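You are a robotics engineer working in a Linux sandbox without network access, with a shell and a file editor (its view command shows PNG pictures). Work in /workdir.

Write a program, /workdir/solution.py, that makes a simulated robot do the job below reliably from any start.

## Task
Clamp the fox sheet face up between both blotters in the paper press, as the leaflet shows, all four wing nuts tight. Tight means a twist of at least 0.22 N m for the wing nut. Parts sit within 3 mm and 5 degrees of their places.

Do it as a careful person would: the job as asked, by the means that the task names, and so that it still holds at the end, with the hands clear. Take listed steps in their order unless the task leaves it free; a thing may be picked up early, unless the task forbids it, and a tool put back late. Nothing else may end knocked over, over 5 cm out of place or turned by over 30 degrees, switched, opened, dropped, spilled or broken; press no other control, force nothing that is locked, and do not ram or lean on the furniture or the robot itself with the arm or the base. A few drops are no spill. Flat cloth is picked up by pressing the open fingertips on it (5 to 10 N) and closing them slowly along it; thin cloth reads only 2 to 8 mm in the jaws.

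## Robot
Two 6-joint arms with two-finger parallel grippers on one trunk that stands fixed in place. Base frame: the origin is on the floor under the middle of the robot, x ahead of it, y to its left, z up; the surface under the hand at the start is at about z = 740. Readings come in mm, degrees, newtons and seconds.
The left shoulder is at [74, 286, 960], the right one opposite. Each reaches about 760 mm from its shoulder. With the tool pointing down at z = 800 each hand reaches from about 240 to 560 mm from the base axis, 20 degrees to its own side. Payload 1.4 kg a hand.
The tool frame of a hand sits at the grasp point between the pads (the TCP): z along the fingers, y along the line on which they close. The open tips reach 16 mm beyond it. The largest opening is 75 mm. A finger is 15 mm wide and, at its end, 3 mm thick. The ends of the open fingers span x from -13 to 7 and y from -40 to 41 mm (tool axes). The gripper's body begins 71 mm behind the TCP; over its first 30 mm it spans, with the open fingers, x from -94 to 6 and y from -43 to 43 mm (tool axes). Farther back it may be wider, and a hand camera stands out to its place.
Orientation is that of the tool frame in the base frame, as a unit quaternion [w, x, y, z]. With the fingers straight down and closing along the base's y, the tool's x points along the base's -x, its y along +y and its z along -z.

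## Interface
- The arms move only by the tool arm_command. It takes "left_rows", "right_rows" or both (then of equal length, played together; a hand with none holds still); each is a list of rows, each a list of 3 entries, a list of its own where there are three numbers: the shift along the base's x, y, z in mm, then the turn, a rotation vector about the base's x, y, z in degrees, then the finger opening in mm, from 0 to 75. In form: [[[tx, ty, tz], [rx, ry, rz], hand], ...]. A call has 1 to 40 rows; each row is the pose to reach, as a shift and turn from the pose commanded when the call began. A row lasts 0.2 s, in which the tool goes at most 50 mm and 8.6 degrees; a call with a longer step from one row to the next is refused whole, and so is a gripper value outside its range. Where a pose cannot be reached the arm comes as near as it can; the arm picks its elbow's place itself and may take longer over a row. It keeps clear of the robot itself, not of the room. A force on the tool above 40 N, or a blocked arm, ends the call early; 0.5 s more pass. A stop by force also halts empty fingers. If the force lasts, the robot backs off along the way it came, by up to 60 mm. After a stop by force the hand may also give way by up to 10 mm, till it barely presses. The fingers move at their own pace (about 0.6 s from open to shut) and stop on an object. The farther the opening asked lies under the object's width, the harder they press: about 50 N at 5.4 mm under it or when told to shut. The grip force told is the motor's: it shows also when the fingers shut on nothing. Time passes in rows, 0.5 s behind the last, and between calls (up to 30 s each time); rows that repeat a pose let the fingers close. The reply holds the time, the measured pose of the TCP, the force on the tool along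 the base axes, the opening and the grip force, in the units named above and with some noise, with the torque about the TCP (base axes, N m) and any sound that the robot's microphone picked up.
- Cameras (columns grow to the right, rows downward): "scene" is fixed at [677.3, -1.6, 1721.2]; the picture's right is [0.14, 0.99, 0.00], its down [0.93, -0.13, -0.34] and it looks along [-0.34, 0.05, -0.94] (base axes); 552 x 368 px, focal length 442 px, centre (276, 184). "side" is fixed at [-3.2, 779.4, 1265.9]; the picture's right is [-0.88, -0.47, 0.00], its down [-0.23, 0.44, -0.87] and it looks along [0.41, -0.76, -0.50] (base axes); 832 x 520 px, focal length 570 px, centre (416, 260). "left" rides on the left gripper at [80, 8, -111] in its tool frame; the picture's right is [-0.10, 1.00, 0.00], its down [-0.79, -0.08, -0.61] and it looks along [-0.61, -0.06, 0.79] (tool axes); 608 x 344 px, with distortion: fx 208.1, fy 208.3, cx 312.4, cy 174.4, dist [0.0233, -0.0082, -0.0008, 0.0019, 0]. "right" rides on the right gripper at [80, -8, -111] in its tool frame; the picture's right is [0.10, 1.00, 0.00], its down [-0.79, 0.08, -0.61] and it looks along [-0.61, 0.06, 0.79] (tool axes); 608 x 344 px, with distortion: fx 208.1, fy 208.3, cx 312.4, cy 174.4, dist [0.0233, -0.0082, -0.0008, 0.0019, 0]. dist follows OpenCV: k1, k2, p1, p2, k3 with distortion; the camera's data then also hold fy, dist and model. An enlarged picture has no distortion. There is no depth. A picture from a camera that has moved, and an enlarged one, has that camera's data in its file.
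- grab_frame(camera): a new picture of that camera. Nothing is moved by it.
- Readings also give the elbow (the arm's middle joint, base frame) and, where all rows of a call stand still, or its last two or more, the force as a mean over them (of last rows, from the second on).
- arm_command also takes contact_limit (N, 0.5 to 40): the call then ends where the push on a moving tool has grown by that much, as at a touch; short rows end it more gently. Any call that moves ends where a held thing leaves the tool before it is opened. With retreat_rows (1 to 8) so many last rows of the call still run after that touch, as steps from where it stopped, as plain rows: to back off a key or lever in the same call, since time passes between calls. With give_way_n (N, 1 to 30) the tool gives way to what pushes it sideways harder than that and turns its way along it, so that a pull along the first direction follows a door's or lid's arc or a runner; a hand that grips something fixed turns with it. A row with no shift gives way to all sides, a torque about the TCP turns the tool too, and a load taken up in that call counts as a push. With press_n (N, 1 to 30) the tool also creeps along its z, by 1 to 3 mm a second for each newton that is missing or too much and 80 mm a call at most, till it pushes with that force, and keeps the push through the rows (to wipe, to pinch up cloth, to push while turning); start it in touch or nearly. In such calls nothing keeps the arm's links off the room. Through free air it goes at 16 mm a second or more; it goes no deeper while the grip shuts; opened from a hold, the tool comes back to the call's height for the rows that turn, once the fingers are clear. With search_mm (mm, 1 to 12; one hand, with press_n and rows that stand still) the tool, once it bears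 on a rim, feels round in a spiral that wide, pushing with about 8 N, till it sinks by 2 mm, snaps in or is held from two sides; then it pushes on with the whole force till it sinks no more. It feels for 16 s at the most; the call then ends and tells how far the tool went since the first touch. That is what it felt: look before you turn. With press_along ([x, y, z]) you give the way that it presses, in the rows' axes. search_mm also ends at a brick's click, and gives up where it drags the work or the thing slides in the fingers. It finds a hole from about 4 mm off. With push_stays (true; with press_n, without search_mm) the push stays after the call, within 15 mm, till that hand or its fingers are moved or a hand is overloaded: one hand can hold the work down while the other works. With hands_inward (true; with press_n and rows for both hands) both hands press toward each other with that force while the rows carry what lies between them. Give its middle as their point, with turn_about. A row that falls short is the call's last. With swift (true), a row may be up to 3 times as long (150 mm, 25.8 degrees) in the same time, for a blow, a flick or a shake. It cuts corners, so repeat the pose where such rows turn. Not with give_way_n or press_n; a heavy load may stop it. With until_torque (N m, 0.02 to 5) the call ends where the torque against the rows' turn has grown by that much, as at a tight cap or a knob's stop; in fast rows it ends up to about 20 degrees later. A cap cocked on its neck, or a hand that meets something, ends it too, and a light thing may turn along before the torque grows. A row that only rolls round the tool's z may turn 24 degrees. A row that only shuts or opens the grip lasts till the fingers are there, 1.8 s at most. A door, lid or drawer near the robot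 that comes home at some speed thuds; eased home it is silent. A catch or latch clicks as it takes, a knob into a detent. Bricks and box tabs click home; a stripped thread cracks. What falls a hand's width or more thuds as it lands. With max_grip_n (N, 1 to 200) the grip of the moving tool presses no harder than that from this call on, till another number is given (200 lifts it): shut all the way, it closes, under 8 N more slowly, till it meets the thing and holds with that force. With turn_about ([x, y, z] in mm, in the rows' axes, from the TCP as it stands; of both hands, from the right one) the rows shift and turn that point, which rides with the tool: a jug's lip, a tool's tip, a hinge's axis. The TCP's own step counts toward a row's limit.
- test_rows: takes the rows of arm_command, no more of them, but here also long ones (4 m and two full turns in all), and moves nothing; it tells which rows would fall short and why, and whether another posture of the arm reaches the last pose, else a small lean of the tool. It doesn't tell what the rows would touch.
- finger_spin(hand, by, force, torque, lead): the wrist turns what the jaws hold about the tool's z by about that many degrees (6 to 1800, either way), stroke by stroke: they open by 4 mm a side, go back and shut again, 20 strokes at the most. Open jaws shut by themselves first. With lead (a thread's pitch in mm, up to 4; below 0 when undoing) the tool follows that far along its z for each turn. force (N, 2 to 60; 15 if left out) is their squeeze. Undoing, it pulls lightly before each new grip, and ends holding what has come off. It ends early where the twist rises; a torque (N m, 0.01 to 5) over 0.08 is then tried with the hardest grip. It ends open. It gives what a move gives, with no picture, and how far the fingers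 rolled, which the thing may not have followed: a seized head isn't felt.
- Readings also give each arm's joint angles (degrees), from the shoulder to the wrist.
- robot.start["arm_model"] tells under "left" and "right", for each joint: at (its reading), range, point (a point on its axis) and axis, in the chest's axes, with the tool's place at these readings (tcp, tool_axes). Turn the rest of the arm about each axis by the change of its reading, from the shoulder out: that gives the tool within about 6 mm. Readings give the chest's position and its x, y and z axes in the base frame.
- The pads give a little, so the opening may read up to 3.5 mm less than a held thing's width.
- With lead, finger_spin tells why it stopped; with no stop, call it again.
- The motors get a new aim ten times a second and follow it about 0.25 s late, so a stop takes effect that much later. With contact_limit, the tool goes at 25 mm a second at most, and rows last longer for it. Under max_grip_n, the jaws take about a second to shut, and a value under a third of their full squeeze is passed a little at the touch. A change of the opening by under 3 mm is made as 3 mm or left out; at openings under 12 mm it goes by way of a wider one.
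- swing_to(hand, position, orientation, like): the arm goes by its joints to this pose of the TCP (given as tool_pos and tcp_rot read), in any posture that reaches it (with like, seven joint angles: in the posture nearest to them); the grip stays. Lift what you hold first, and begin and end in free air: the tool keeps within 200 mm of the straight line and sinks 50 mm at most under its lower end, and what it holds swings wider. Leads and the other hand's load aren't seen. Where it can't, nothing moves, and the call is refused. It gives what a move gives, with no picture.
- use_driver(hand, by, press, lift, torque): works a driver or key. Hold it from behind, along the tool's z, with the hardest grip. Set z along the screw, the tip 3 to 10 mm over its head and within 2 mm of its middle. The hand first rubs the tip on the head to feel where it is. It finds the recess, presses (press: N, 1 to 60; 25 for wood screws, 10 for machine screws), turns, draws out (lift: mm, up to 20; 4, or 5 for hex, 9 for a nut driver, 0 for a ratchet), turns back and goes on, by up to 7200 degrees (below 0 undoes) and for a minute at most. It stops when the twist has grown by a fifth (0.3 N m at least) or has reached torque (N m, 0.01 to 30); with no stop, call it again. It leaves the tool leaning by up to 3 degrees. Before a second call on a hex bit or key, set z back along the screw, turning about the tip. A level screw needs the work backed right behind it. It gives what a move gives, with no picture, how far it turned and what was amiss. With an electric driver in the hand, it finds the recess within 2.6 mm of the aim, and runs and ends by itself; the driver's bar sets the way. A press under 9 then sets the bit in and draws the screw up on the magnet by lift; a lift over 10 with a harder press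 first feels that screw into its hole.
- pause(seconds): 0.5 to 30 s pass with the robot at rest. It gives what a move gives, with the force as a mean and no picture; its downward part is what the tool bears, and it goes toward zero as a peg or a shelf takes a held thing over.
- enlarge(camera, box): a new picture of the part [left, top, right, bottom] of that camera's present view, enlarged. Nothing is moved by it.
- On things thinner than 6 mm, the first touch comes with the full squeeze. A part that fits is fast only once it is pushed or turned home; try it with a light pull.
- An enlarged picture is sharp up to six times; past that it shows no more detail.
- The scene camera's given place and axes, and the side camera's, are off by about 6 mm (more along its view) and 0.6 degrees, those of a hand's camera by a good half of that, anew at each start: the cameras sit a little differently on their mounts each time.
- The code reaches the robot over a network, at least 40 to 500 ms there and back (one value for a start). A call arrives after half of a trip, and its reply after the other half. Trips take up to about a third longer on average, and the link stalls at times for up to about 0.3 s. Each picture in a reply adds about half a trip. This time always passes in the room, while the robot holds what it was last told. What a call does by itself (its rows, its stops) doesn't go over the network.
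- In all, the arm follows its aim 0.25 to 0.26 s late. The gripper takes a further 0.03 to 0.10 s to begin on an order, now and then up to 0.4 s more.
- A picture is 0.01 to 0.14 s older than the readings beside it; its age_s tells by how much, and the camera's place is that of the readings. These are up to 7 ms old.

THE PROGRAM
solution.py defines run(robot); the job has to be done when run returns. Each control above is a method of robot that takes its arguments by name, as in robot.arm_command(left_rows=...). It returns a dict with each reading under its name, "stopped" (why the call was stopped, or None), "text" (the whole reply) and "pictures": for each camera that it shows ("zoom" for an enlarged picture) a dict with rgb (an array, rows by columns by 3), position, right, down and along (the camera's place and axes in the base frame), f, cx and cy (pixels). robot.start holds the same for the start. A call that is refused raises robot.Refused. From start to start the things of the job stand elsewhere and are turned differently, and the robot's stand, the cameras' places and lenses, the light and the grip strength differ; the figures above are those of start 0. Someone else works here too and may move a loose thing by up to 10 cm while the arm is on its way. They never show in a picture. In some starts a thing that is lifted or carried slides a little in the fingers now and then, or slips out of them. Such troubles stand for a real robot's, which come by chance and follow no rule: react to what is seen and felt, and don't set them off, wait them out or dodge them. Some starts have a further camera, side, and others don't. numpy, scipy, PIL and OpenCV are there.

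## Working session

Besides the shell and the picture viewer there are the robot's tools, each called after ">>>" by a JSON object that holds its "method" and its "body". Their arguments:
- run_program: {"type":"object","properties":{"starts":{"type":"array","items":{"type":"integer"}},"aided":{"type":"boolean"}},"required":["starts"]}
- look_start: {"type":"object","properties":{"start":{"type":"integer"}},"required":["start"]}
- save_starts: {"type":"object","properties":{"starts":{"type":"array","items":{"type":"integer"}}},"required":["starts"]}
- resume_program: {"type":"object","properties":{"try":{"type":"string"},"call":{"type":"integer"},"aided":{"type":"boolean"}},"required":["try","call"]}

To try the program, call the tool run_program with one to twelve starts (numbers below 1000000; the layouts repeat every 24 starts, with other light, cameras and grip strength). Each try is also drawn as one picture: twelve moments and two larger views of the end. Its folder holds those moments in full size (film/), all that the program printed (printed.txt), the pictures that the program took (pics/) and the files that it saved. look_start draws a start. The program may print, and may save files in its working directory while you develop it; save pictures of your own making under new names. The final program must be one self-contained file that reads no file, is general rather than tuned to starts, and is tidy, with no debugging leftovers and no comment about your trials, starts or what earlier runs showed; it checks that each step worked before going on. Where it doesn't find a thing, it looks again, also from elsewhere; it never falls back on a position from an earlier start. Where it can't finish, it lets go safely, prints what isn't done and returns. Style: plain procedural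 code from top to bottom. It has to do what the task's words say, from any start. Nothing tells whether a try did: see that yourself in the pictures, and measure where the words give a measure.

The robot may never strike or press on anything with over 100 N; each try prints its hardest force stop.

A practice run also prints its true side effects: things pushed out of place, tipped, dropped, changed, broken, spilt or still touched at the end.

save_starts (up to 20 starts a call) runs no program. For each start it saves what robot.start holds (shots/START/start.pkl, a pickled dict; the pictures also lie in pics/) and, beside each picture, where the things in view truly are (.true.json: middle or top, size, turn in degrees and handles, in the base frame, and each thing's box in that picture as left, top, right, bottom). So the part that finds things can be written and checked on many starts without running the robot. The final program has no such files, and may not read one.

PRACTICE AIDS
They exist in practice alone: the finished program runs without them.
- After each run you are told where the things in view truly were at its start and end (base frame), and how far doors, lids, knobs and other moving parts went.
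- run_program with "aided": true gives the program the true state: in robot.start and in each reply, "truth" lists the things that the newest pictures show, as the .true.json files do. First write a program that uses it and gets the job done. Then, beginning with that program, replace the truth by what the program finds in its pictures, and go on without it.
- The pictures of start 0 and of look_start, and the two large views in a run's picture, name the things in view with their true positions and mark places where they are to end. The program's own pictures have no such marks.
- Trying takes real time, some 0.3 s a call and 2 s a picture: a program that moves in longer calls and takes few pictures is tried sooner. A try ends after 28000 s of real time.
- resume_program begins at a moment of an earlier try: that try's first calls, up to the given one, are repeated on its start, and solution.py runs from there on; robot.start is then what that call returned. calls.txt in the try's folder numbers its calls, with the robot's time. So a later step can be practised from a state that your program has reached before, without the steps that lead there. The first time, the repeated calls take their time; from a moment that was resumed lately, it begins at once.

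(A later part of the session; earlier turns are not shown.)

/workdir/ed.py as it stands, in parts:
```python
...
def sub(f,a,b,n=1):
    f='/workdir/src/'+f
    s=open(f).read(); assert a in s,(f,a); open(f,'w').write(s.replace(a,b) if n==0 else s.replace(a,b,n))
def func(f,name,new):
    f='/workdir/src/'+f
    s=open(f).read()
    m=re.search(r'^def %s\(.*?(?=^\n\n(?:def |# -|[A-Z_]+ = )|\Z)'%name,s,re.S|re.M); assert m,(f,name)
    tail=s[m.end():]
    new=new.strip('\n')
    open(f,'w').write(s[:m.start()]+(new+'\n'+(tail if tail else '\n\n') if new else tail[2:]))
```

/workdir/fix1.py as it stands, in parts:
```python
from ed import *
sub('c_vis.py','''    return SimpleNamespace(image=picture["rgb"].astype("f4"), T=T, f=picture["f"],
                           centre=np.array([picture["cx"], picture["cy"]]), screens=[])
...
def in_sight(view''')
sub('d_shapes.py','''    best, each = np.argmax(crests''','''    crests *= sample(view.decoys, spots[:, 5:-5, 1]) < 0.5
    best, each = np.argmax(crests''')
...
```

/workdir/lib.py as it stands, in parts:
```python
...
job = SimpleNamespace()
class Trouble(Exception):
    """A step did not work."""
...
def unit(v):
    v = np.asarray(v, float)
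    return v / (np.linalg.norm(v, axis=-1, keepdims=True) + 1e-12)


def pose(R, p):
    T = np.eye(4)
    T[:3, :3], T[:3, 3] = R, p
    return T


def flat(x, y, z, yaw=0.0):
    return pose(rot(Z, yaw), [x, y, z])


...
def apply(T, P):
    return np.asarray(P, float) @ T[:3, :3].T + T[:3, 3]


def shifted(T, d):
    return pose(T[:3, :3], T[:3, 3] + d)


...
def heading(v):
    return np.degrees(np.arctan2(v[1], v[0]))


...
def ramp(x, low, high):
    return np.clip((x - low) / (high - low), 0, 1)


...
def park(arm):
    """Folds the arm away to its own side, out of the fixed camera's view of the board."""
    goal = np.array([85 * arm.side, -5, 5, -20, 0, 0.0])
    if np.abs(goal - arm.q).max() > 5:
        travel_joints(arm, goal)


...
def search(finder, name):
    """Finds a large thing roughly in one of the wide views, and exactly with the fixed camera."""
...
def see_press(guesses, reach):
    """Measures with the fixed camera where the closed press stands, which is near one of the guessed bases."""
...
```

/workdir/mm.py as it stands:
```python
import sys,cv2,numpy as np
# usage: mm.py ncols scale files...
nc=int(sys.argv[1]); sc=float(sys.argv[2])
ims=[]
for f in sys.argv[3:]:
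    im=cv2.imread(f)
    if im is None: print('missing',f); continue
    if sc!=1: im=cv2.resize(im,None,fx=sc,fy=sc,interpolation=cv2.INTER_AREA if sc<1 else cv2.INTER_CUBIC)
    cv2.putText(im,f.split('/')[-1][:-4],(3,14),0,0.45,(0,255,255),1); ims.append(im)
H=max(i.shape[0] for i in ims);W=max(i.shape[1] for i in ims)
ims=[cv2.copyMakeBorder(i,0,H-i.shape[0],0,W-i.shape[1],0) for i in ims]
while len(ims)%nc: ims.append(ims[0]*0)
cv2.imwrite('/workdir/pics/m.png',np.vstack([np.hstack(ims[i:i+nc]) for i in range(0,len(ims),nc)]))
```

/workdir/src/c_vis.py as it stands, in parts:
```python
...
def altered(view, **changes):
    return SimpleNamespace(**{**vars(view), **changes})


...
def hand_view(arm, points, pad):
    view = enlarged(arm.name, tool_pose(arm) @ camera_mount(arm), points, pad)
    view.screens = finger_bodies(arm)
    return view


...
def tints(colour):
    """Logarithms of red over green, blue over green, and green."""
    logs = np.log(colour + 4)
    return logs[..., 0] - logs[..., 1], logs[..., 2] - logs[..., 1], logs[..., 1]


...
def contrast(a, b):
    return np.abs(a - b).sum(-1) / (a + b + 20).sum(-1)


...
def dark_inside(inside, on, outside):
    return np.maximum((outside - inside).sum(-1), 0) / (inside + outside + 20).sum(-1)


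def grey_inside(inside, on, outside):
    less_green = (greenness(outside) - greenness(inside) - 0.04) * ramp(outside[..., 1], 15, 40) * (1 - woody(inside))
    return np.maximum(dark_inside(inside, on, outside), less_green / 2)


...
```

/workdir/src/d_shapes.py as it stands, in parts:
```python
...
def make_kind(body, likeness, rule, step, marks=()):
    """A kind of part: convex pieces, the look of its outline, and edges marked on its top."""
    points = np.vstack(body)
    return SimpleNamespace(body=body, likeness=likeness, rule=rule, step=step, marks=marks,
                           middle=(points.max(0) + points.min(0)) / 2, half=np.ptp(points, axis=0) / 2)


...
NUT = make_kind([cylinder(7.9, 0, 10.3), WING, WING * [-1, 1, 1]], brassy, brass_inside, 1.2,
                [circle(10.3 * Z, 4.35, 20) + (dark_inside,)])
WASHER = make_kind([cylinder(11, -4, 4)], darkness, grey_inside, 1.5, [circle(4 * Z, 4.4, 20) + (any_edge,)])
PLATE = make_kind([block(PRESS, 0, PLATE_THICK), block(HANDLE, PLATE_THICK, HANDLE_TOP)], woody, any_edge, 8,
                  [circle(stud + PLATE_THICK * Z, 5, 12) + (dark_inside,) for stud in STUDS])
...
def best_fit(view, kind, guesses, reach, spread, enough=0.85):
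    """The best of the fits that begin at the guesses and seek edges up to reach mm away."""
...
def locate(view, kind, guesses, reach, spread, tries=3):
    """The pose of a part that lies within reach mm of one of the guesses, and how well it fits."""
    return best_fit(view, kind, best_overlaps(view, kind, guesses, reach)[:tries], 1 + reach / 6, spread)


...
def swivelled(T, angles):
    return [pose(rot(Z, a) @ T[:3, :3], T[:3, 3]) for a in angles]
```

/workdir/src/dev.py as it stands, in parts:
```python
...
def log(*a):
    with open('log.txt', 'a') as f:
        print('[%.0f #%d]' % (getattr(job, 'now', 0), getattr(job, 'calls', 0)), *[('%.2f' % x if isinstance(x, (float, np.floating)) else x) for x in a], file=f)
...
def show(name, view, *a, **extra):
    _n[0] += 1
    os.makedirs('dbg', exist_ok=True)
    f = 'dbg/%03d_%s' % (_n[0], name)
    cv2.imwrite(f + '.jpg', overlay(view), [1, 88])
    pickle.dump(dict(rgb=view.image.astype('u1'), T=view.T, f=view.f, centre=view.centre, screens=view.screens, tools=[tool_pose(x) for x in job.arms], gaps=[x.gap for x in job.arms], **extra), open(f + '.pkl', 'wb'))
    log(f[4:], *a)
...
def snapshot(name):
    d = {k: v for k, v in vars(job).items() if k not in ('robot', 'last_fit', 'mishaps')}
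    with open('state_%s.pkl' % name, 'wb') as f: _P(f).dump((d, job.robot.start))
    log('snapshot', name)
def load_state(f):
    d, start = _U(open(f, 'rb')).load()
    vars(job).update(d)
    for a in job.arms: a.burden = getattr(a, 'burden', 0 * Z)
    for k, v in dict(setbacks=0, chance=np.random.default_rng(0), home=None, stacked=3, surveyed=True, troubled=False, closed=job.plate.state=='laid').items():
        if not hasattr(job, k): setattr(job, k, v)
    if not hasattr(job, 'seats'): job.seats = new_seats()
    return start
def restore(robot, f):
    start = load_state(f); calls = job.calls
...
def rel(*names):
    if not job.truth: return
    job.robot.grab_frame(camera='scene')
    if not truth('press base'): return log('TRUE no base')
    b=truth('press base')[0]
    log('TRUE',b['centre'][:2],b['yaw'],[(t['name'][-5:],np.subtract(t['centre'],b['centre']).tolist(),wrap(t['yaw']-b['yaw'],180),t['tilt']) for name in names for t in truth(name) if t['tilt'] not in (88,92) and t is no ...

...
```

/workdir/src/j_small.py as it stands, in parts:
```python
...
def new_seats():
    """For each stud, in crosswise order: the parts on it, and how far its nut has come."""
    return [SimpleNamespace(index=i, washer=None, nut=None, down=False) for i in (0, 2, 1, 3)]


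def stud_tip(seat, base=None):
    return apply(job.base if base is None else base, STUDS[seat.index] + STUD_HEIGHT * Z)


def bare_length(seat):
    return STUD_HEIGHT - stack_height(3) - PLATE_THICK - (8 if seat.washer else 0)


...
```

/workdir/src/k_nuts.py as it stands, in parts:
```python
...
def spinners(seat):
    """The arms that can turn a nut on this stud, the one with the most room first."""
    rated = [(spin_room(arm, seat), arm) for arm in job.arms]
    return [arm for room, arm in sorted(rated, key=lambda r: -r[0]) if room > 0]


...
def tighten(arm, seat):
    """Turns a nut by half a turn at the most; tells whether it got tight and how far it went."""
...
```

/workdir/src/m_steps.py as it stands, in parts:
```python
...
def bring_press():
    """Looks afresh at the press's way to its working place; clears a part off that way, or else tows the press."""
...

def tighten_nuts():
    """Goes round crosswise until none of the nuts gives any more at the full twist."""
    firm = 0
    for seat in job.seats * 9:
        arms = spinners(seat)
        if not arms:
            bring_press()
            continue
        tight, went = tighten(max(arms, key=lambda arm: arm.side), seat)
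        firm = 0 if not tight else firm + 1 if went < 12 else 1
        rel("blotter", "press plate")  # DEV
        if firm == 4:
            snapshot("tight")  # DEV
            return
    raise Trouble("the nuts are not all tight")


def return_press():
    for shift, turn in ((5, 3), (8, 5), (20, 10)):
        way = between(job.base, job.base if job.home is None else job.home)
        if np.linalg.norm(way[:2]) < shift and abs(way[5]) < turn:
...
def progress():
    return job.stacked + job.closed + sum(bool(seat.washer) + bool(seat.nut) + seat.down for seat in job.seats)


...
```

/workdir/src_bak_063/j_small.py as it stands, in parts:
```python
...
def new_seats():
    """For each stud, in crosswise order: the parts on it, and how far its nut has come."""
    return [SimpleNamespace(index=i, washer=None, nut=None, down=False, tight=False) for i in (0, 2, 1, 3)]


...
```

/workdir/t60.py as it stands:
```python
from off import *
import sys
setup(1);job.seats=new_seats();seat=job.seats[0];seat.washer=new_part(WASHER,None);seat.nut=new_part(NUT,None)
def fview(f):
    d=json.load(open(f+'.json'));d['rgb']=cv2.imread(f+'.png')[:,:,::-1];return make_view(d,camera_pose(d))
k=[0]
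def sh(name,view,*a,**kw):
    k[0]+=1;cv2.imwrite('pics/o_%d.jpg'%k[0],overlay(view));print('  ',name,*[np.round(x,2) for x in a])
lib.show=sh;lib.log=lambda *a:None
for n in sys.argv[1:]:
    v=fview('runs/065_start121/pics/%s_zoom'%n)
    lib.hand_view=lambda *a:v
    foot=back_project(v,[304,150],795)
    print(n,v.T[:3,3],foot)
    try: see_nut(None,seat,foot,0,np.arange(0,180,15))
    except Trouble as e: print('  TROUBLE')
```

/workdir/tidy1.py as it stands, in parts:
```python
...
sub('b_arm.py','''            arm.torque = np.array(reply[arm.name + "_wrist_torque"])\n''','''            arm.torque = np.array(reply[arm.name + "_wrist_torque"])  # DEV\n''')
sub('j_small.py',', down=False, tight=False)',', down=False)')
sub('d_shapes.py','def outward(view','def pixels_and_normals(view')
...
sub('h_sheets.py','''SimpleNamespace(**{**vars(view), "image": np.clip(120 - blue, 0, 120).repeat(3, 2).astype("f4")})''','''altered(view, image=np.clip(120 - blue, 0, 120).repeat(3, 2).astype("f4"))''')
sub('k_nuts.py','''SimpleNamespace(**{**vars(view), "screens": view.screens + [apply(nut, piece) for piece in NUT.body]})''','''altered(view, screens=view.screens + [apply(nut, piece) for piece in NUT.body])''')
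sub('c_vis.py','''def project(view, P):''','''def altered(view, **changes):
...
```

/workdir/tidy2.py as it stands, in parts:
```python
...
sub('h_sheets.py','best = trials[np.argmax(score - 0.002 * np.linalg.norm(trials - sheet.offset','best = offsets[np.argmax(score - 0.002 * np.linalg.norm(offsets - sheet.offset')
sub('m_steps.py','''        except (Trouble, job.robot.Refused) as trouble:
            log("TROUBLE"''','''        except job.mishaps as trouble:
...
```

View /workdir/pics/m.png

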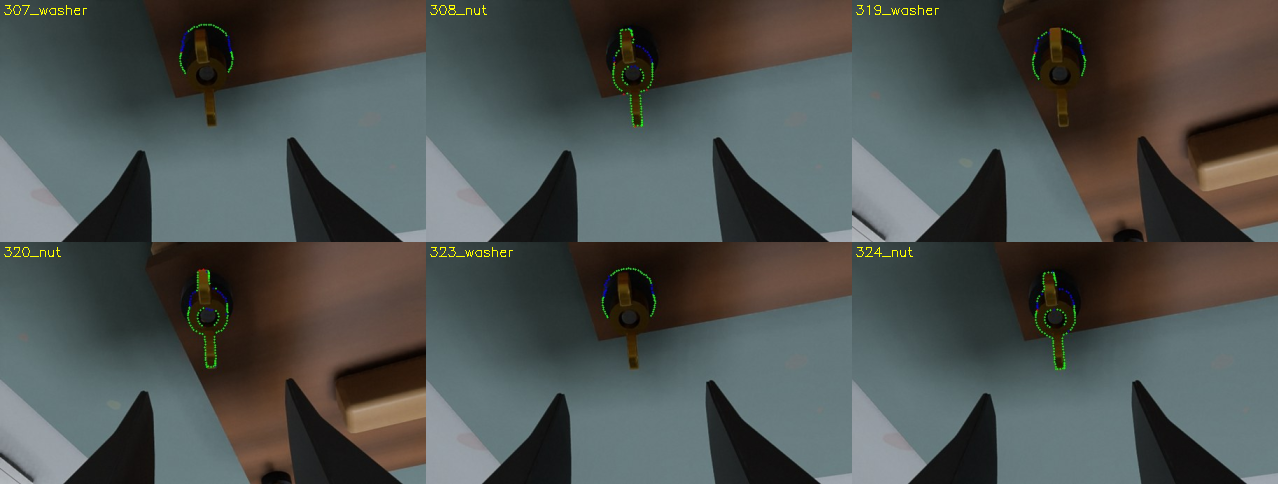

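```bash
cd /workdir && cat > fix2.py <<'E'
from ed import *
sub('c_vis.py','''def grey_inside(''','''def dark_on_wood(inside, on, outside):
    (red, blue, _), (other_red, other_blue, _) = tints(outside), tints(inside)
    browner = ramp(red - blue - other_red + other_blue, 0.15, 0.3)
    return np.maximum(contrast(inside, outside) * browner, dark_inside(inside, on, outside) / 4)


def grey_inside(''')
sub('d_shapes.py','''PLATE = make_kind(''','''COVERED_WASHER = make_kind(WASHER.body, darkness, dark_on_wood, 1)
PLATE = make_kind(''')
func('k_nuts.py','see_nut','''
def see_gap(view, nut, level):
    """The middle of the washer's top, which is at this level, and the gap to the nut that is seen over it."""
    view = altered(view, screens=view.screens + [apply(nut, piece) for piece in NUT.body])
    sight, best, enough = nut[:3, 3] - view.T[:3, 3], None, 0.35
    away = unit(sight * [1, 1, 0])
    for aside in (0, 3, -3, 6, -6):
        guess = shifted(flat(*nut[:2, 3], level - 4), aside * away)
        washer, found = best_fit(view, COVERED_WASHER, [guess], 3, [5, 5, 0.02, 0.02, 0.02, 0.02])
        foot = apply(washer, 4 * Z)
        gap = nut[2, 3] - level + sight[2] * ((foot - nut[:3, 3]) @ away) / (sight @ away)
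        if -3 < gap < 11 and found > enough:
            best, enough = (foot, gap), found
            show("washer", view, gap, found)  # DEV
        if enough > 0.7:
            break
    if best is None:
        raise Trouble("no washer shows under a nut")
    return best


def see_nut(arm, seat, foot, gap, yaws):
    """Measures a nut on its stud: the middle of the washer's top, the gap between them and the wings' heading."""
    guesses, sightings = [flat(*foot + gap * Z, yaw) for yaw in yaws], []
    for reach in (12, 26):
        view = hand_view(arm, [foot - 8 * Z, foot + 30 * Z], reach + 16)
        sightings.append((view,) + locate(view, NUT, guesses, reach, [10, 10, 0.02, 0.02, 0.02, 8]))
        log("sighting", reach, sightings[-1][1][:3, 3] - foot, sightings[-1][2])  # DEV
        if sightings[-1][2] > 0.45:
            break
    view, nut, found = max(sightings, key=lambda sighting: sighting[2])
    if found < 0.3:
        raise Trouble("a nut does not stand on its stud as it should")
    foot, gap = see_gap(view, nut, foot[2])
    nut, found = best_fit(view, NUT, [pose(nut[:3, :3], foot + gap * Z)], 1.5, [0.1, 0.1, 3, 0.02, 0.02, 5])
    show("nut", view, nut[2, 3] - foot[2], heading(nut[:3, 0]), found)  # DEV
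    gap = np.clip(nut[2, 3] - foot[2], 0, 10)
    seat.nut.T = flat(*stud_tip(seat) + (gap - bare_length(seat)) * Z, heading(nut[:3, 0]))
    return foot, gap, heading(nut[:3, 0])
''')
sub('j_small.py','washer=None, nut=None, down=False)','washer=None, nut=None, down=False, tight=False)')
func('m_steps.py','tighten_nuts','''
def tighten_nuts():
    """Goes round crosswise until none of the nuts gives any more at the full twist, which may turn the press too."""
    for _ in range(10):
        for arm in job.arms:
            park(arm)
        see_press(swivelled(job.base, (0, -4, -8)), 30)
        for seat in job.seats:
            if not spinners(seat):
                bring_press()
            elif not seat.tight:
                tight, went = tighten(max(spinners(seat), key=lambda arm: arm.side), seat)
                for other in job.seats:
                    other.tight = tight and (other is seat or other.tight and went < 12)
                rel("blotter", "press plate")  # DEV
        if all(seat.tight for seat in job.seats):
            snapshot("tight")  # DEV
            return
    raise Trouble("the nuts are not all tight")
''')
sub('m_steps.py','''    return job.stacked + job.closed + sum(bool(seat.washer) + bool(seat.nut) + seat.down for seat in job.seats)''',
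'''    fitted = sum(bool(seat.washer) + bool(seat.nut) + seat.down + seat.tight for seat in job.seats)
    return job.stacked + job.closed + fitted''')
sub('dev.py',"    return start\n","    for seat in job.seats: seat.tight = getattr(seat, 'tight', False)\n    return start\n")
E
python3 fix2.py && python3 build.py && python3 t60.py 1071 1085 1113 1139 1324 1425; grep -h "sighting" runs/06[14]_start*/log.txt | awk '{print $NF}' | sort -n | awk '$1<0.6' | tr '\n' ' '; cat runs/065_start123/printed.txt; ls runs/065_start123/film
```

```text
1071 [440.3 179.1 906.6] [564.96 177.35 795.  ]
   washer 1.54 0.74
   nut 1.75 26.35 0.49
1085 [436.1 272.6 904.7] [537.84 341.19 795.  ]
   washer 0.14 0.74
   nut 1.71 61.63 0.63
1113 [433.2 276.8 903.7] [538.88 342.16 795.  ]
   washer 1.96 0.7
   washer 1.96 0.7
   nut 1.81 59.31 0.58
1139 [427.3 288.4 903.5] [539.19 341.92 795.  ]
   washer 2.07 0.75
   nut 1.92 51.8 0.62
1324 [424.1 295.5 905.4] [539.85 340.41 795.  ]
   washer 1.99 0.73
   nut 1.96 47.81 0.61
1425 [425.2 297.2 906.5] [540.94 340.68 795.  ]
   washer 2.25 0.75
   nut 1.94 47.82 0.6
0.06 0.15 0.16 0.16 0.22 0.23 0.23 0.23 0.24 0.25 0.27 0.27 0.27 0.28 0.32 0.33 0.34 0.35 0.35 0.36 0.37 0.37 0.38 0.40 0.42 0.42 0.43 0.44 0.45 0.46 0.47 0.47 0.48 0.48 0.48 0.49 0.50 0.50 0.51 0.52 0.52 0.52 0.53 0.54 0.54 0.54 0.54 0.54 0.54 0.54 0.54 0.55 0.55 0.56 0.56 0.56 0.56 0.56 0.57 0.57 0.57 0.57 0.57 0.57 0.57 0.58 0.58 0.58 0.58 0.58 0.58 0.58 0.58 0.58 0.59 0.59 0.59 0.59 0.59 Not done: putting on the washers, putting on the nuts, tightening the nuts, looking at the press, sliding the press back to its place (no hand can move a loose part to a better place).
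00_0s.png
01_54s.png
02_103s.png
03_170s.png
04_275s.png
05_424s.png
06_584s.png
07_764s.png
08_948s.png
09_1171s.png
10_1450s.png
11_1724s.png
```

View /workdir/runs/065_start123/film.png

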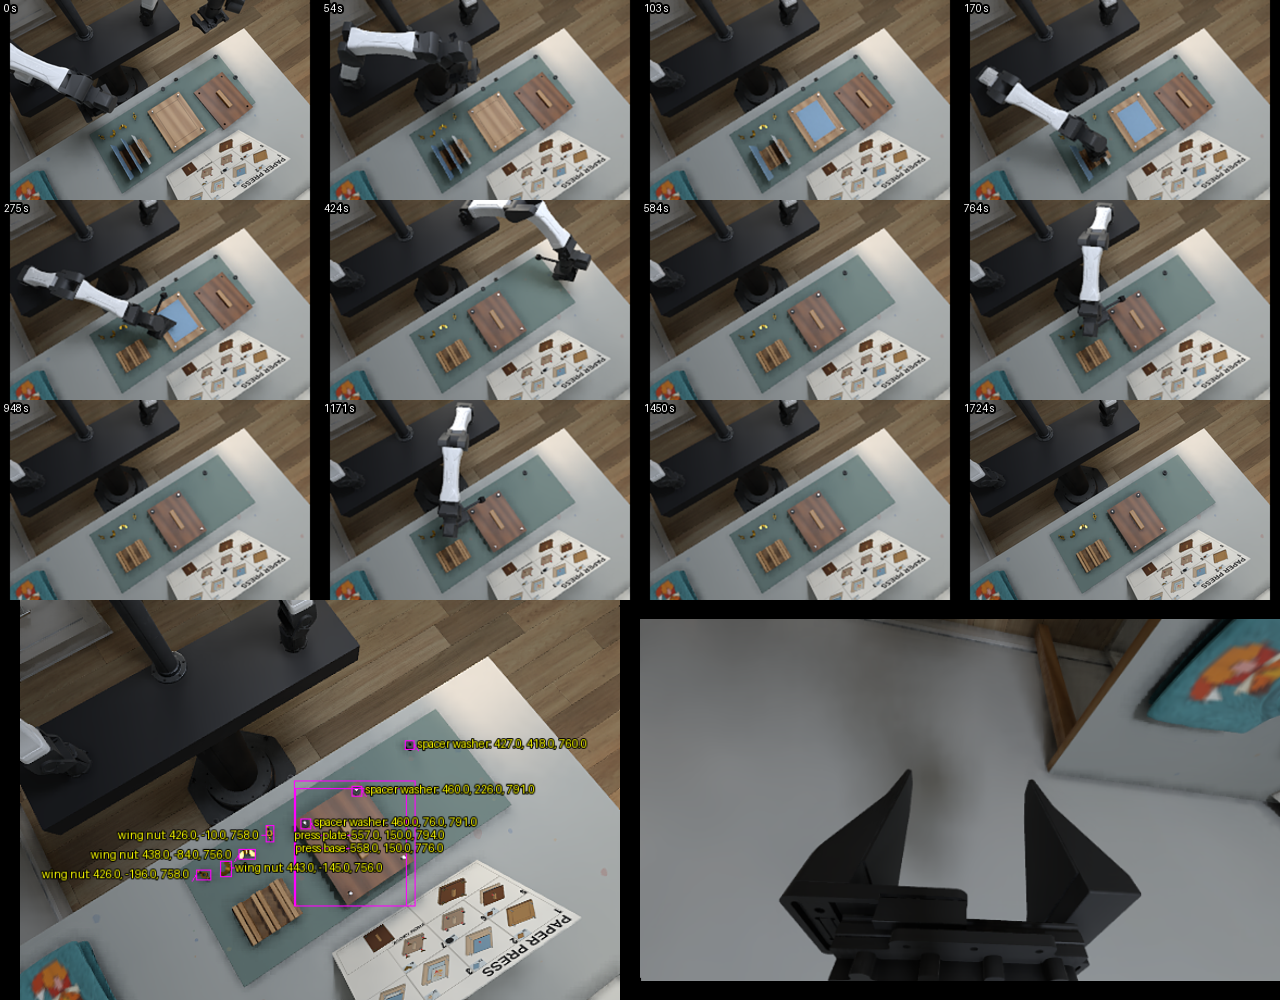

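```bash
cd /workdir/runs/065_start123 && awk '$2>415 && $2<590 && $4=="enlarge"{printf "%s@%.0f ",$1,$2}' calls.txt; echo; python3 - <<'E'
import glob,json,re
calls=[l.split() for l in open('calls.txt') if 'enlarge' in l]
fs=sorted(glob.glob('pics/*_zoom.json'),key=lambda f:int(re.search(r'(\d+)_',f)[1]))
print(len(calls),len(fs))
for c,f in zip(calls,fs):
    if 400<float(c[1])<620:
        d=json.load(open(f));print(c[0],c[1],f[5:-5],d['position'])
E
```

```text
353@416 356@422 359@424 367@433 371@437 373@438 378@444 381@451 382@451 383@452 384@452 385@452 386@452 387@452 388@453 389@453 390@453 391@453 392@454 393@454 394@454 397@460 402@464 414@478 417@484 418@484 419@484 420@484 421@485 422@485 423@485 424@485 425@485 426@486 427@486 428@486 429@486 430@486 433@495 437@497 447@511 450@517 451@518 452@518 453@518 454@518 455@519 456@519 457@519 458@519 459@520 460@520 461@520 462@520 463@521 464@521 467@532 476@546 477@546 478@547 479@547 480@547 481@547 482@547 483@548 484@548 485@548 486@548 487@549 488@549 489@549 490@550 491@550 492@550 493@552 494@552 495@553 496@553 497@553 498@553 499@553 500@553 501@554 502@554 503@554 504@555 505@555 506@555 507@556 508@556 509@556 512@568 522@582 523@583 524@583 525@583 526@584 527@584 528@584 529@584 530@584 531@585 532@585 533@585 534@586 535@586 536@586 537@586 538@587 539@589 540@589 541@590 542@590 543@590 544@590 
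1233 1233
337 401.0 375_zoom [374.9, 127.7, 946.8]
341 404.5 380_zoom [374.1, 129.6, 923.3]
346 408.6 385_zoom [374.6, 128.9, 922.8]
348 409.7 387_zoom [374.1, 129.1, 923.1]
353 416.2 392_zoom [370.6, 130.3, 933.5]
356 422.3 395_zoom [425.3, 489.4, 882.2]
359 424.1 399_zoom [430.1, 483.5, 850.3]
367 433.0 407_zoom [343.1, 249.8, 921.3]
371 436.7 411_zoom [348.6, 252.6, 900.9]
373 437.9 413_zoom [348.3, 252.0, 900.9]
378 444.2 418_zoom [346.1, 251.8, 911.6]
381 450.9 422_zoom [643.3, 6.9, 1762.9]
382 451.4 423_zoom [643.3, 6.9, 1762.9]
383 451.8 424_zoom [643.3, 6.9, 1762.9]
384 451.9 425_zoom [643.3, 6.9, 1762.9]
385 452.0 426_zoom [643.3, 6.9, 1762.9]
386 452.1 427_zoom [643.3, 6.9, 1762.9]
387 452.3 428_zoom [643.3, 6.9, 1762.9]
388 452.6 429_zoom [643.3, 6.9, 1762.9]
389 452.7 430_zoom [643.3, 6.9, 1762.9]
390 453.0 431_zoom [643.3, 6.9, 1762.9]
391 453.3 432_zoom [643.3, 6.9, 1762.9]
392 453.5 433_zoom [643.3, 6.9, 1762.9]
393 453.7 434_zoom [643.3, 6.9, 1762.9]
394 453.9 435_zoom [643.3, 6.9, 1762.9]
397 460.4 438_zoom [248.5, 282.1, 876.1]
402 463.6 443_zoom [253.3, 284.1, 858.9]
414 477.8 456_zoom [380.6, 408.9, 930.3]
417 483.6 459_zoom [643.3, 6.9, 1762.9]
418 484.1 460_zoom [643.3, 6.9, 1762.9]
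419 484.4 461_zoom [643.3, 6.9, 1762.9]
420 484.5 462_zoom [643.3, 6.9, 1762.9]
421 484.6 463_zoom [643.3, 6.9, 1762.9]
422 484.7 464_zoom [643.3, 6.9, 1762.9]
423 484.9 465_zoom [643.3, 6.9, 1762.9]
424 485.1 466_zoom [643.3, 6.9, 1762.9]
425 485.4 467_zoom [643.3, 6.9, 1762.9]
426 485.5 468_zoom [643.3, 6.9, 1762.9]
427 485.8 469_zoom [643.3, 6.9, 1762.9]
428 486.1 470_zoom [643.3, 6.9, 1762.9]
429 486.3 471_zoom [643.3, 6.9, 1762.9]
430 486.5 472_zoom [643.3, 6.9, 1762.9]
433 494.8 475_zoom [364.0, 276.6, 907.2]
437 497.4 480_zoom [361.5, 271.9, 881.8]
447 511.4 490_zoom [346.9, 399.9, 919.6]
450 517.4 493_zoom [643.3, 6.9, 1762.9]
451 517.9 494_zoom [643.3, 6.9, 1762.9]
452 518.3 495_zoom [643.3, 6.9, 1762.9]
453 518.4 496_zoom [643.3, 6.9, 1762.9]
454 518.5 497_zoom [643.3, 6.9, 1762.9]
455 518.6 498_zoom [643.3, 6.9, 1762.9]
456 518.8 499_zoom [643.3, 6.9, 1762.9]
457 519.0 500_zoom [643.3, 6.9, 1762.9]
458 519.4 501_zoom [643.3, 6.9, 1762.9]
459 519.7 502_zoom [643.3, 6.9, 1762.9]
460 520.0 503_zoom [643.3, 6.9, 1762.9]
461 520.2 504_zoom [643.3, 6.9, 1762.9]
462 520.5 505_zoom [643.3, 6.9, 1762.9]
463 520.8 506_zoom [643.3, 6.9, 1762.9]
464 521.0 507_zoom [643.3, 6.9, 1762.9]
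467 532.5 511_zoom [520.7, 138.6, 914.2]
476 545.9 520_zoom [643.3, 6.9, 1762.9]
477 546.3 521_zoom [643.3, 6.9, 1762.9]
478 546.7 522_zoom [643.3, 6.9, 1762.9]
479 546.9 523_zoom [643.3, 6.9, 1762.9]
480 547.0 524_zoom [643.3, 6.9, 1762.9]
481 547.1 525_zoom [643.3, 6.9, 1762.9]
482 547.2 526_zoom [643.3, 6.9, 1762.9]
483 547.5 527_zoom [643.3, 6.9, 1762.9]
484 547.8 528_zoom [643.3, 6.9, 1762.9]
485 548.1 529_zoom [643.3, 6.9, 1762.9]
486 548.4 530_zoom [643.3, 6.9, 1762.9]
487 548.7 531_zoom [643.3, 6.9, 1762.9]
488 549.0 532_zoom [643.3, 6.9, 1762.9]
489 549.2 533_zoom [643.3, 6.9, 1762.9]
490 549.5 534_zoom [643.3, 6.9, 1762.9]
491 549.7 535_zoom [643.3, 6.9, 1762.9]
492 550.0 536_zoom [643.3, 6.9, 1762.9]
493 551.8 537_zoom [643.3, 6.9, 1762.9]
494 552.3 538_zoom [643.3, 6.9, 1762.9]
495 552.7 539_zoom [643.3, 6.9, 1762.9]
496 552.8 540_zoom [643.3, 6.9, 1762.9]
497 552.9 541_zoom [643.3, 6.9, 1762.9]
498 553.0 542_zoom [643.3, 6.9, 1762.9]
499 553.2 543_zoom [643.3, 6.9, 1762.9]
500 553.4 544_zoom [643.3, 6.9, 1762.9]
501 553.8 545_zoom [643.3, 6.9, 1762.9]
502 554.1 546_zoom [643.3, 6.9, 1762.9]
503 554.4 547_zoom [643.3, 6.9, 1762.9]
504 554.8 548_zoom [643.3, 6.9, 1762.9]
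505 555.1 550_zoom [643.3, 6.9, 1762.9]
506 555.3 551_zoom [643.3, 6.9, 1762.9]
507 555.5 552_zoom [643.3, 6.9, 1762.9]
508 555.8 553_zoom [643.3, 6.9, 1762.9]
509 556.0 554_zoom [643.3, 6.9, 1762.9]
512 567.5 557_zoom [518.6, 138.3, 914.5]
522 582.3 567_zoom [643.3, 6.9, 1762.9]
523 582.8 568_zoom [643.3, 6.9, 1762.9]
524 583.1 569_zoom [643.3, 6.9, 1762.9]
525 583.4 570_zoom [643.3, 6.9, 1762.9]
526 583.5 571_zoom [643.3, 6.9, 1762.9]
527 583.6 572_zoom [643.3, 6.9, 1762.9]
528 583.8 573_zoom [643.3, 6.9, 1762.9]
529 584.2 574_zoom [643.3, 6.9, 1762.9]
530 584.5 576_zoom [643.3, 6.9, 1762.9]
531 584.8 577_zoom [643.3, 6.9, 1762.9]
532 585.1 578_zoom [643.3, 6.9, 1762.9]
533 585.4 579_zoom [643.3, 6.9, 1762.9]
534 585.7 580_zoom [643.3, 6.9, 1762.9]
535 586.0 581_zoom [643.3, 6.9, 1762.9]
536 586.2 582_zoom [643.3, 6.9, 1762.9]
537 586.5 583_zoom [643.3, 6.9, 1762.9]
538 586.8 584_zoom [643.3, 6.9, 1762.9]
539 588.7 585_zoom [643.3, 6.9, 1762.9]
540 589.1 586_zoom [643.3, 6.9, 1762.9]
541 589.5 587_zoom [643.3, 6.9, 1762.9]
542 589.7 588_zoom [643.3, 6.9, 1762.9]
543 589.8 589_zoom [643.3, 6.9, 1762.9]
544 589.9 590_zoom [643.3, 6.9, 1762.9]
545 590.0 591_zoom [643.3, 6.9, 1762.9]
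546 590.3 592_zoom [643.3, 6.9, 1762.9]
547 590.6 593_zoom [643.3, 6.9, 1762.9]
548 590.9 594_zoom [643.3, 6.9, 1762.9]
549 591.1 595_zoom [643.3, 6.9, 1762.9]
550 591.4 596_zoom [643.3, 6.9, 1762.9]
551 591.6 597_zoom [643.3, 6.9, 1762.9]
552 592.1 598_zoom [643.3, 6.9, 1762.9]
553 592.4 599_zoom [643.3, 6.9, 1762.9]
556 603.7 602_zoom [459.1, 117.1, 928.3]
559 611.9 605_zoom [643.3, 6.9, 1762.9]
560 612.4 606_zoom [643.3, 6.9, 1762.9]
561 612.8 607_zoom [643.3, 6.9, 1762.9]
562 612.9 608_zoom [643.3, 6.9, 1762.9]
563 613.0 609_zoom [643.3, 6.9, 1762.9]
564 613.1 610_zoom [643.3, 6.9, 1762.9]
565 613.2 611_zoom [643.3, 6.9, 1762.9]
566 613.5 612_zoom [643.3, 6.9, 1762.9]
567 613.9 613_zoom [643.3, 6.9, 1762.9]
568 614.1 614_zoom [643.3, 6.9, 1762.9]
569 614.4 615_zoom [643.3, 6.9, 1762.9]
570 614.7 616_zoom [643.3, 6.9, 1762.9]
571 615.0 617_zoom [643.3, 6.9, 1762.9]
572 615.2 619_zoom [643.3, 6.9, 1762.9]
573 615.5 620_zoom [643.3, 6.9, 1762.9]
574 615.7 621_zoom [643.3, 6.9, 1762.9]
```

```bash
cd /workdir/runs/065_start123/pics && python3 /workdir/mm.py 4 0.56 422_zoom.png 438_zoom.png 443_zoom.png 456_zoom.png 459_zoom.png 460_zoom.png 475_zoom.png 480_zoom.png 490_zoom.png 493_zoom.png 511_zoom.png 520_zoom.png; cat /workdir/src/e_survey.py
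```

```text
# ---------------------------------------------------------------- finding the things

MAP = np.stack(np.meshgrid(np.arange(180, 820, 2.0), np.arange(-600, 820, 2.0), indexing="ij"), -1)
# Where the sheets stand in their rack, in the order in which they are laid.
SLOTS = [(BLOTTER, 2, 67), (FOX, 49, 57.5), (BLOTTER, -48, 67)]


def new_part(kind, T, state="loose"):
    return SimpleNamespace(kind=kind, T=T, state=state, offset=np.zeros(3))


def box_of(part):
    return part.T @ flat(*part.kind.middle), part.kind.half


def obstacles():
    """Boxes (pose, half sizes) round everything that the arms must keep clear of."""
    if not job.surveyed:
        return {"unknown": (flat(750, 0, 750), (500, 1200, 130))}
    boxes = {"trunk": (np.eye(4), TRUNK),
             "table": (job.board @ flat(200, 0, -58), (410, 1200, 50)),
             "board": (job.board @ flat(0, 0, -20), (*BOARD, 20)),
             "leaflet": (job.board @ pose(rot(Y, 31), [255, 60, 120]), (6, 270, 165)),
             "shirts": (job.board @ flat(100, -850, 40), (250, 380, 60)),
             "base": (job.base @ flat(0, 0, -11), (*PRESS, 11)),
             "rack": (job.rack @ flat(0, 0, 14), (50, 70, 14))}
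    for i, stud in enumerate(STUDS):
        boxes["stud%d" % i] = (job.base @ flat(*stud + STUD_HEIGHT / 2 * Z), (4, 4, STUD_HEIGHT / 2))
    if job.plate.state != "held":
        boxes["plate"] = (job.plate.T @ flat(0, 0, PLATE_THICK / 2), (*PRESS, PLATE_THICK / 2))
        boxes["handle"] = (job.plate.T @ flat(0, 0, HANDLE_TOP / 2), (*HANDLE, HANDLE_TOP / 2))
    for part in job.sheets + job.washers + job.nuts:
        if part.state != "held":
            boxes[name_of(part)] = box_of(part)
    return boxes


def name_of(part):
    return "handle" if part is job.plate else "part%d" % id(part)


def map_points(z):
    return np.dstack([MAP, np.full(MAP.shape[:2], z)])


def top_down(view, z):
    """The view drawn as a map of the level z, and which of the map's cells it shows."""
    return sample(view.image, project(view, map_points(z))), in_sight(view, map_points(z))


def masked_mean(values, mask, kernel):
    total, weight = (cv2.filter2D(a.astype("f4"), -1, kernel.astype("f4"), borderType=cv2.BORDER_CONSTANT)
                     for a in (values * mask, mask))
    return total / np.maximum(weight, 0.5 * kernel.sum())


def peaks(score, apart, count):
    """Map cells of the highest scores, at least so many mm apart."""
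    score, cells = score.copy(), []
    for _ in range(count):
        cell = np.unravel_index(score.argmax(), score.shape)
        if score[cell] > 0:
            cells.append(cell)
        score[np.linalg.norm(MAP - MAP[cell], axis=2) < apart] = 0
    return cells


def rectangles(evidence, half, z, yaws, allowed, count):
    """Poses of the rectangles that best match a map of evidence for (1) and against (-1) them."""
    reach = 2 * int(np.hypot(*half) / 2) + 20
    offsets = np.stack(np.meshgrid(*[np.arange(-reach, reach + 1, 2.0)] * 2, indexing="ij"), -1)
    scores = []
    for yaw in yaws:
        beyond = (np.abs(offsets @ rot(Z, yaw)[:2, :2]) - half).max(-1)
        kernel = np.where(beyond < 0, 1, -1.0 * (beyond < 18)).astype("f4")
        scores.append(cv2.filter2D(evidence.astype("f4"), -1, kernel, borderType=cv2.BORDER_CONSTANT))
    scores = np.array(scores)
    return [flat(*MAP[cell], z, yaws[scores[:, cell[0], cell[1]].argmax()])
            for cell in peaks(scores.max(0) * allowed, 150, count)]


def over_board(points, margin):
    return (np.abs(apply(inv(job.board), points)[..., :2]) < np.add(BOARD, margin)).all(-1)


def find_board(view):
    image, shown = top_down(view, BOARD_Z)
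    bare = shown & (woody(image) < 0.2) & (bluish(image) < 0.2) & (image[..., 1] > 30)
    near = (np.abs(MAP - [490, 100]) < [200, 350]).all(-1)
    table, board = np.percentile(greenness(image)[bare & near], [15, 85])
    evidence = (2 * ramp(greenness(image), table, board) - 1) * bare
    boards = rectangles(evidence, BOARD, BOARD_Z, np.arange(-8, 8.1, 1), near, 1)
    if not boards:
        raise Trouble("the drawing board was not found")
    rim = [along_sides(corners(BOARD), 40) + (green_inside,)]
    job.board = fit(view, boards[0], rim, [10, 10, 0.01, 0.01, 0.01, 2], [6, 4, 2])[0]


def wooden_rectangles(view):
    image, shown = top_down(view, 762)
    wood = np.maximum(woody(image), bluish(image) * (job.sheets[0].state == "laid"))
    evidence = (2 * wood - 1) * shown * (apply(inv(job.board), map_points(762))[..., 0] > -BOARD[0] - 25)
    return rectangles(evidence, PRESS, 762, np.arange(0, 180, 5), over_board(map_points(762), 60), 3)


def whole_board(margin):
    return apply(job.board, corners(np.add(BOARD, margin)))


def locate_base(view, guess, reach):
    return locate(view, BASE, swivelled(guess, (0, -4, 4)), reach, [30, 30, 30, 5, 5, 5])


def locate_plate(view, guess, reach):
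    """The plate as it lies like the guess, or tilted from that where this fits clearly better."""
    kind = COVERED_PLATE if job.closed else PLATE
    guesses = nudged(best_overlaps(view, kind, swivelled(guess, (0, -4, 4, -8, 8)), reach)[0])
    level, level_fit = best_fit(view, kind, guesses, 5, [30, 30, 3, 0.3, 0.3, 5], 0.94)
    tilted, tilted_fit = best_fit(view, kind, [level] + guesses, 5, [30, 30, 4, 3, 3, 5], max(0.85, level_fit - 0.02))
    return (tilted, tilted_fit) if tilted_fit > level_fit + 0.03 else (level, level_fit)


def find_base(view):
    """The base by the outline on its top; once its height is known, also by its rim, as sheets hide that outline."""
    for T in wooden_rectangles(view):
        close, T = scene_view(apply(T, corners(PRESS)), 35), levelled(T, BASE_Z)
        if job.base is None:
            base, found = locate_base(close, T, 30)
        else:
            base, found = locate(close, RIMMED_BASE, swivelled(T, (0, -4, 4)), 30, [30, 30, 0.02, 0.02, 0.02, 5])
        show("base", close, T[:3, 3], found)  # DEV
        if found > 0.6:
            return base
    return None


def find_plate(view):
    """The plate on the board or, once it is laid, on the press; it is first sought where it was last."""
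    laid, best = job.plate.state == "laid", (None, 0.6)
    guesses = [T @ flat(0, 0, 0, turn) for T in wooden_rectangles(view) for turn in (0, 90)]
    for T in guesses if job.plate.T is None else [job.plate.T] + guesses:
        if best[1] < 0.8 and (laid or np.linalg.norm((T - job.base)[:2, 3]) > 120):
            close = scene_view(apply(T, corners(PRESS)), 35)
            plate, found = locate_plate(close, levelled(T, job.plate.T[2, 3] if laid else BOARD_Z), 30)
            show("plate", close, T[:3, 3], found)  # DEV
            best = (plate, found) if found > best[1] else best
    return best[0]


def slot_pose(rack, index):
    kind, y, z = SLOTS[index]
    return rack @ pose(rot(X, 2 if kind is FOX else -2) @ np.c_[-X, Z, Y], [0, y, z])


def find_rack(view):
    """Finds the rack by the blotters that stand in it; returns its pose or None."""
    standing = [i for i in (0, 2) if job.sheets[i].state == "racked"]
    blotters = make_kind([apply(slot_pose(np.eye(4), i), BLOTTER.body[0]) for i in standing], bluish, blue_inside, 5)
    image, shown = top_down(view, 830)
    allowed = shown & over_board(map_points(830), 30) & (box_distance(job.base, (*PRESS, 99), map_points(830)) > 30)
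    for cell in peaks(cv2.GaussianBlur((bluish(image) * allowed).astype("f4"), (0, 0), 20), 100, 2):
        guesses = [flat(*MAP[cell], BOARD_Z, yaw) @ flat(*-blotters.middle * [1, 1, 0]) for yaw in range(-24, 25, 4)]
        close = scene_view(apply(guesses[6], np.vstack(blotters.body)), 45)
        rack, found = locate(close, blotters, guesses, 45, [30, 30, 2, 1, 1, 5])
        show("rack", close, rack[:3, 3], heading(rack[:3, 0]), found)  # DEV
        if found > 0.35:
            return levelled(rack, BOARD_Z)
    return None


def hidden_by_things(view, z, on_plate):
    """Which cells of the map of the level z are covered by the large things or hidden behind them."""
    bodies = [apply(job.plate.T, PLATE.body[1]), apply(job.rack, block((70, 70), 0, 28))]
    bodies += [apply(sheet.T, sheet.kind.body[0]) for sheet in job.sheets if sheet.state == "racked"]
    bodies += [apply(job.base, cylinder(20, 0, 45) + stud) for stud in STUDS]
    bodies += [] if on_plate else [apply(job.base, BASE.body[0]), apply(job.plate.T, PLATE.body[0])]
    mask = np.zeros(view.image.shape[:2], "u1")
    for body in bodies + view.screens:
        if apply(inv(view.T), body)[:, 2].min() > 20:
            cv2.fillConvexPoly(mask, cv2.convexHull(project(view, body).astype("i4")), 1)
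    return sample(mask.astype("f4"), project(view, map_points(z))) > 0.1


def over_plate(points):
    return (np.abs(apply(inv(job.plate.T), points)[..., :2]) < PRESS).all(-1)


def floor_at(points, margin=0):
    """The height of what bears things at these points, with the board grown by the margin."""
    level = np.where(over_board(points, margin), BOARD_Z, TABLE_Z)
    return np.where(over_plate(points), job.plate.T[2, 3] + PLATE_THICK, level)


def resting(kind, R, point, level):
    """The pose of a part that is turned as R and rests on the level with its middle over the point."""
    T = pose(R, point - R @ kind.middle)
    return shifted(T, (level - apply(T, np.vstack(kind.body))[:, 2].min()) * Z)


def resting_poses(kind, point):
    """Groups of the ways in which a nut or a washer can lie at this place, the likeliest first."""
    levels = sorted({float(floor_at(point, margin)) for margin in (-14, 14)}, reverse=True)
    if kind is NUT:
        return [[resting(kind, rot(Z, yaw) @ rot(X, -tilt), point, level)
                 for tilt in tilts for yaw in range(0, 360 if tilt % 180 else 180, 15)]
                for level in levels for tilts in ((0, 90), (121, 180))]
    poses = [resting(kind, np.eye(3), point, level) for level in levels]
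    local = apply(inv(job.board), point)
    for axis in np.flatnonzero(np.abs(np.abs(local[:2]) - BOARD) < 14):
        across = np.cross(Z, job.board[:3, axis] * np.sign(local[axis]))
        poses += [pose(rot(across, tilt), [*point[:2], BOARD_Z + 1.5]) for tilt in (22, 40)]
    on_rim = [rot(Z, yaw) @ rot(X, 90) for yaw in range(0, 180, 15)]
    return [poses, [resting(kind, R, point, level) for level in levels for R in on_rim]]


def press_in_front(view, point):
    """The body of the press, if that can hide a part which stands beside it at this point."""
    eye, spot = apply(inv(job.base), [view.T[:3, 3], point])[:, :2]
    beside = np.abs(spot) > PRESS
    if not beside.any() or (beside & (eye * np.sign(spot) > PRESS)).any():
        return []
    return [apply(job.base, block(PRESS, -17, (stack_height(3) + PLATE_THICK) * job.closed))]


def locate_small(view, kind, point, reach, likely=()):
    """The pose of a nut or a washer near the point, and how well it fits both the view and what it rests on.

    A hand's camera knows its own height less well than the fixed one, so it also goes by the part's apparent size.
    """
    def rated(guess, spread):
        T, found = best_fit(view, kind, [guess], 1 + reach / 6, spread)
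        body = apply(T, np.vstack(kind.body))
        sunk, floating = (floor_at(body, -3) - body[:, 2]).max(), (body[:, 2] - floor_at(body, 3)).min()
        return T, found - 0.3 * ramp(max(sunk, floating) - doubt, 0, 4)

    view.screens = view.screens + press_in_front(view, point)
    give = 4 if kind is NUT else 2 if floor_at(point, -14) == floor_at(point, 14) else 10
    doubt, depth, levels = (3, 1.5, [0]) if view.T[2, 3] > 1400 else (18, 5, [0, -10, 10])
    best = (None, -1.0)
    for guesses in [[shifted(T, z * Z)] for T in likely for z in levels] + resting_poses(kind, point):
        for guess in best_overlaps(view, kind, guesses, reach)[:4] + guesses[:1]:
            T, found = rated(guess, [20, 20, depth if tilt_of(guess) < 150 else 1.5, give, give, 15])
            best = (T, found) if found > best[1] + 0.03 else best
            if best[1] > 0.85:
                break
        if best[1] > 0.85:
            break
    else:
        leaning, found = rated(best[0], [20, 20, 2 * depth, 20, 20, 15])
        best = (leaning, found) if found > best[1] + 0.12 else best
    fit(view, best[0], kind, [0.01] * 6, [2])  # DEV
    return (best[0] @ pose(FLIP, 0 * Z), best[1]) if kind is WASHER and tilt_of(best[0]) > 110 else best


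def plainly_seen(sightings):
    return [T for T, found in sightings if found > 0.7]


def find_small(view, look, kind, sightings, on_plate):
    """Adds to the sightings (pose, fit) the nuts or washers that the view shows, each rated by a closer look."""
    z = job.plate.T[2, 3] + PLATE_THICK + 6 if on_plate else BOARD_Z + 6
    image, shown = top_down(view, z)
    shown &= ~hidden_by_things(view, z, on_plate) & (over_plate(map_points(z)) == on_plate)
    radius = np.hypot(*np.mgrid[-30:31:2, -30:31:2])
    inner = 10 if kind is WASHER else 14
    values = kind.likeness(image)
    score = (masked_mean(values, shown, radius < inner)
             - masked_mean(values, shown, (radius > inner + 4) & (radius < inner + 12)))
    if kind is WASHER and not on_plate:
        score *= 1 - ramp(cv2.blur(brassy(image).astype("f4"), (9, 9)), 0.05, 0.2)
    ahead = apply(inv(job.board), map_points(z))[..., 0]
    allowed = shown & over_board(map_points(z), 130) & (ahead > -BOARD[0] - 45) & (ahead < BOARD[0] + 22)
    for cell in peaks((score - 0.08) * allowed, 20, 14):
        known = plainly_seen(sightings)
        if len(known) >= 4 or any(np.linalg.norm(MAP[cell] - apply(T, kind.middle)[:2]) < 14 for T in known):
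            continue
        point = np.r_[MAP[cell], z]
        close = look(point, 35)
        T, found = locate_small(close, kind, point, 14)
        show("small", close, MAP[cell], score[cell], T[:3, 3], tilt_of(T), found)  # DEV
        same = [np.linalg.norm((T - other)[:3, 3]) < 12 for other, _ in sightings]
        if found > max([0.55] + [rival[1] for rival in itertools.compress(sightings, same)]):
            sightings[:] = [sighting for sighting, replaced in zip(sightings, same) if not replaced] + [(T, found)]


def viewpoints():
    """Wide views of the board, each with a way to look closer: from the fixed camera, then from the hands."""
    for _ in range(2):
        yield scene_view(whole_board(100), 0), scene_view
    for arm, y in ((job.arms[0], 430), (job.arms[0], 130), (job.arms[1], -130), (job.arms[1], -330)):
        if not arm.held:
            travel(arm, pose(pointing_down(0, -3), [335, y, 925]), 75)
            yield hand_view(arm, whole_board(100), 0), lambda points, pad: hand_view(arm, points, pad)
            park(arm)


def search(finder, name):
    """Finds a large thing roughly in one of the wide views, and exactly with the fixed camera."""
    for view, _ in viewpoints():
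        for arm in job.arms:
            park(arm)
        T = finder(view)
        if T is not None:
            return T
    raise Trouble("the %s was not found" % name)


def search_small(kind, parts, everywhere):
    """Finds the loose washers or nuts anew; where more are sighted than there can be, the plainest count."""
    parts[:] = [part for part in parts if part.state != "loose"]
    sightings = [(part.T, np.inf) for part in parts]
    for view, look in viewpoints():
        for on_plate in (False, True):
            if len(plainly_seen(sightings)) < 4:
                find_small(view, look, kind, sightings, on_plate)
        if len(plainly_seen(sightings)) >= 4 or not everywhere:
            break
    sightings.sort(key=lambda sighting: -sighting[1])
    parts += [new_part(kind, T) for T, _ in sightings[len(parts):4]]


def press_parts():
    return [part for part in job.sheets + [job.plate] + job.washers + job.nuts if part.state in ("laid", "on")]


def press_is_at(base):
    """Notes a new place of the base and of all that is on it; the base looks the same from both ends."""
    base = base @ flat(0, 0, 0, 180 * (base[:3, 0] @ job.base[:3, 0] < 0))
    for part in press_parts():
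        part.T = base @ inv(job.base) @ part.T
    job.base = base


def level_camera():
    """Finds the board and the base, and corrects the fixed camera so that the base is level and at its height."""
    find_board(scene_view(map_points(BOARD_Z)[::30, ::30], 0))
    base = search(find_base, "press base")
    job.base = levelled(base, BASE_Z)
    job.scene_pose = job.base @ inv(base) @ job.scene_pose
    find_board(scene_view(whole_board(100), 0))


def survey():
    """Finds all the things where they are now."""
    for arm in job.arms:
        park(arm)
    if job.base is None:
        level_camera()
    elif job.plate.state == "laid":
        plate = levelled(search(find_plate, "press"), BASE_Z)
        press_is_at(plate)
    else:
        press_is_at(levelled(search(find_base, "press base"), BASE_Z))
    if job.plate.state == "loose":
        job.plate.T = search(find_plate, "plate")
    if job.sheets[2].state == "racked":
        job.rack = search(find_rack, "rack of sheets")
    for i, sheet in enumerate(job.sheets):
        sheet.T = slot_pose(job.rack, i) if sheet.state == "racked" else sheet.T
    if job.closed:
        check_studs()
    search_small(WASHER, job.washers, job.plate.state == "laid")
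    search_small(NUT, job.nuts, job.plate.state == "laid")
    job.surveyed = True
```

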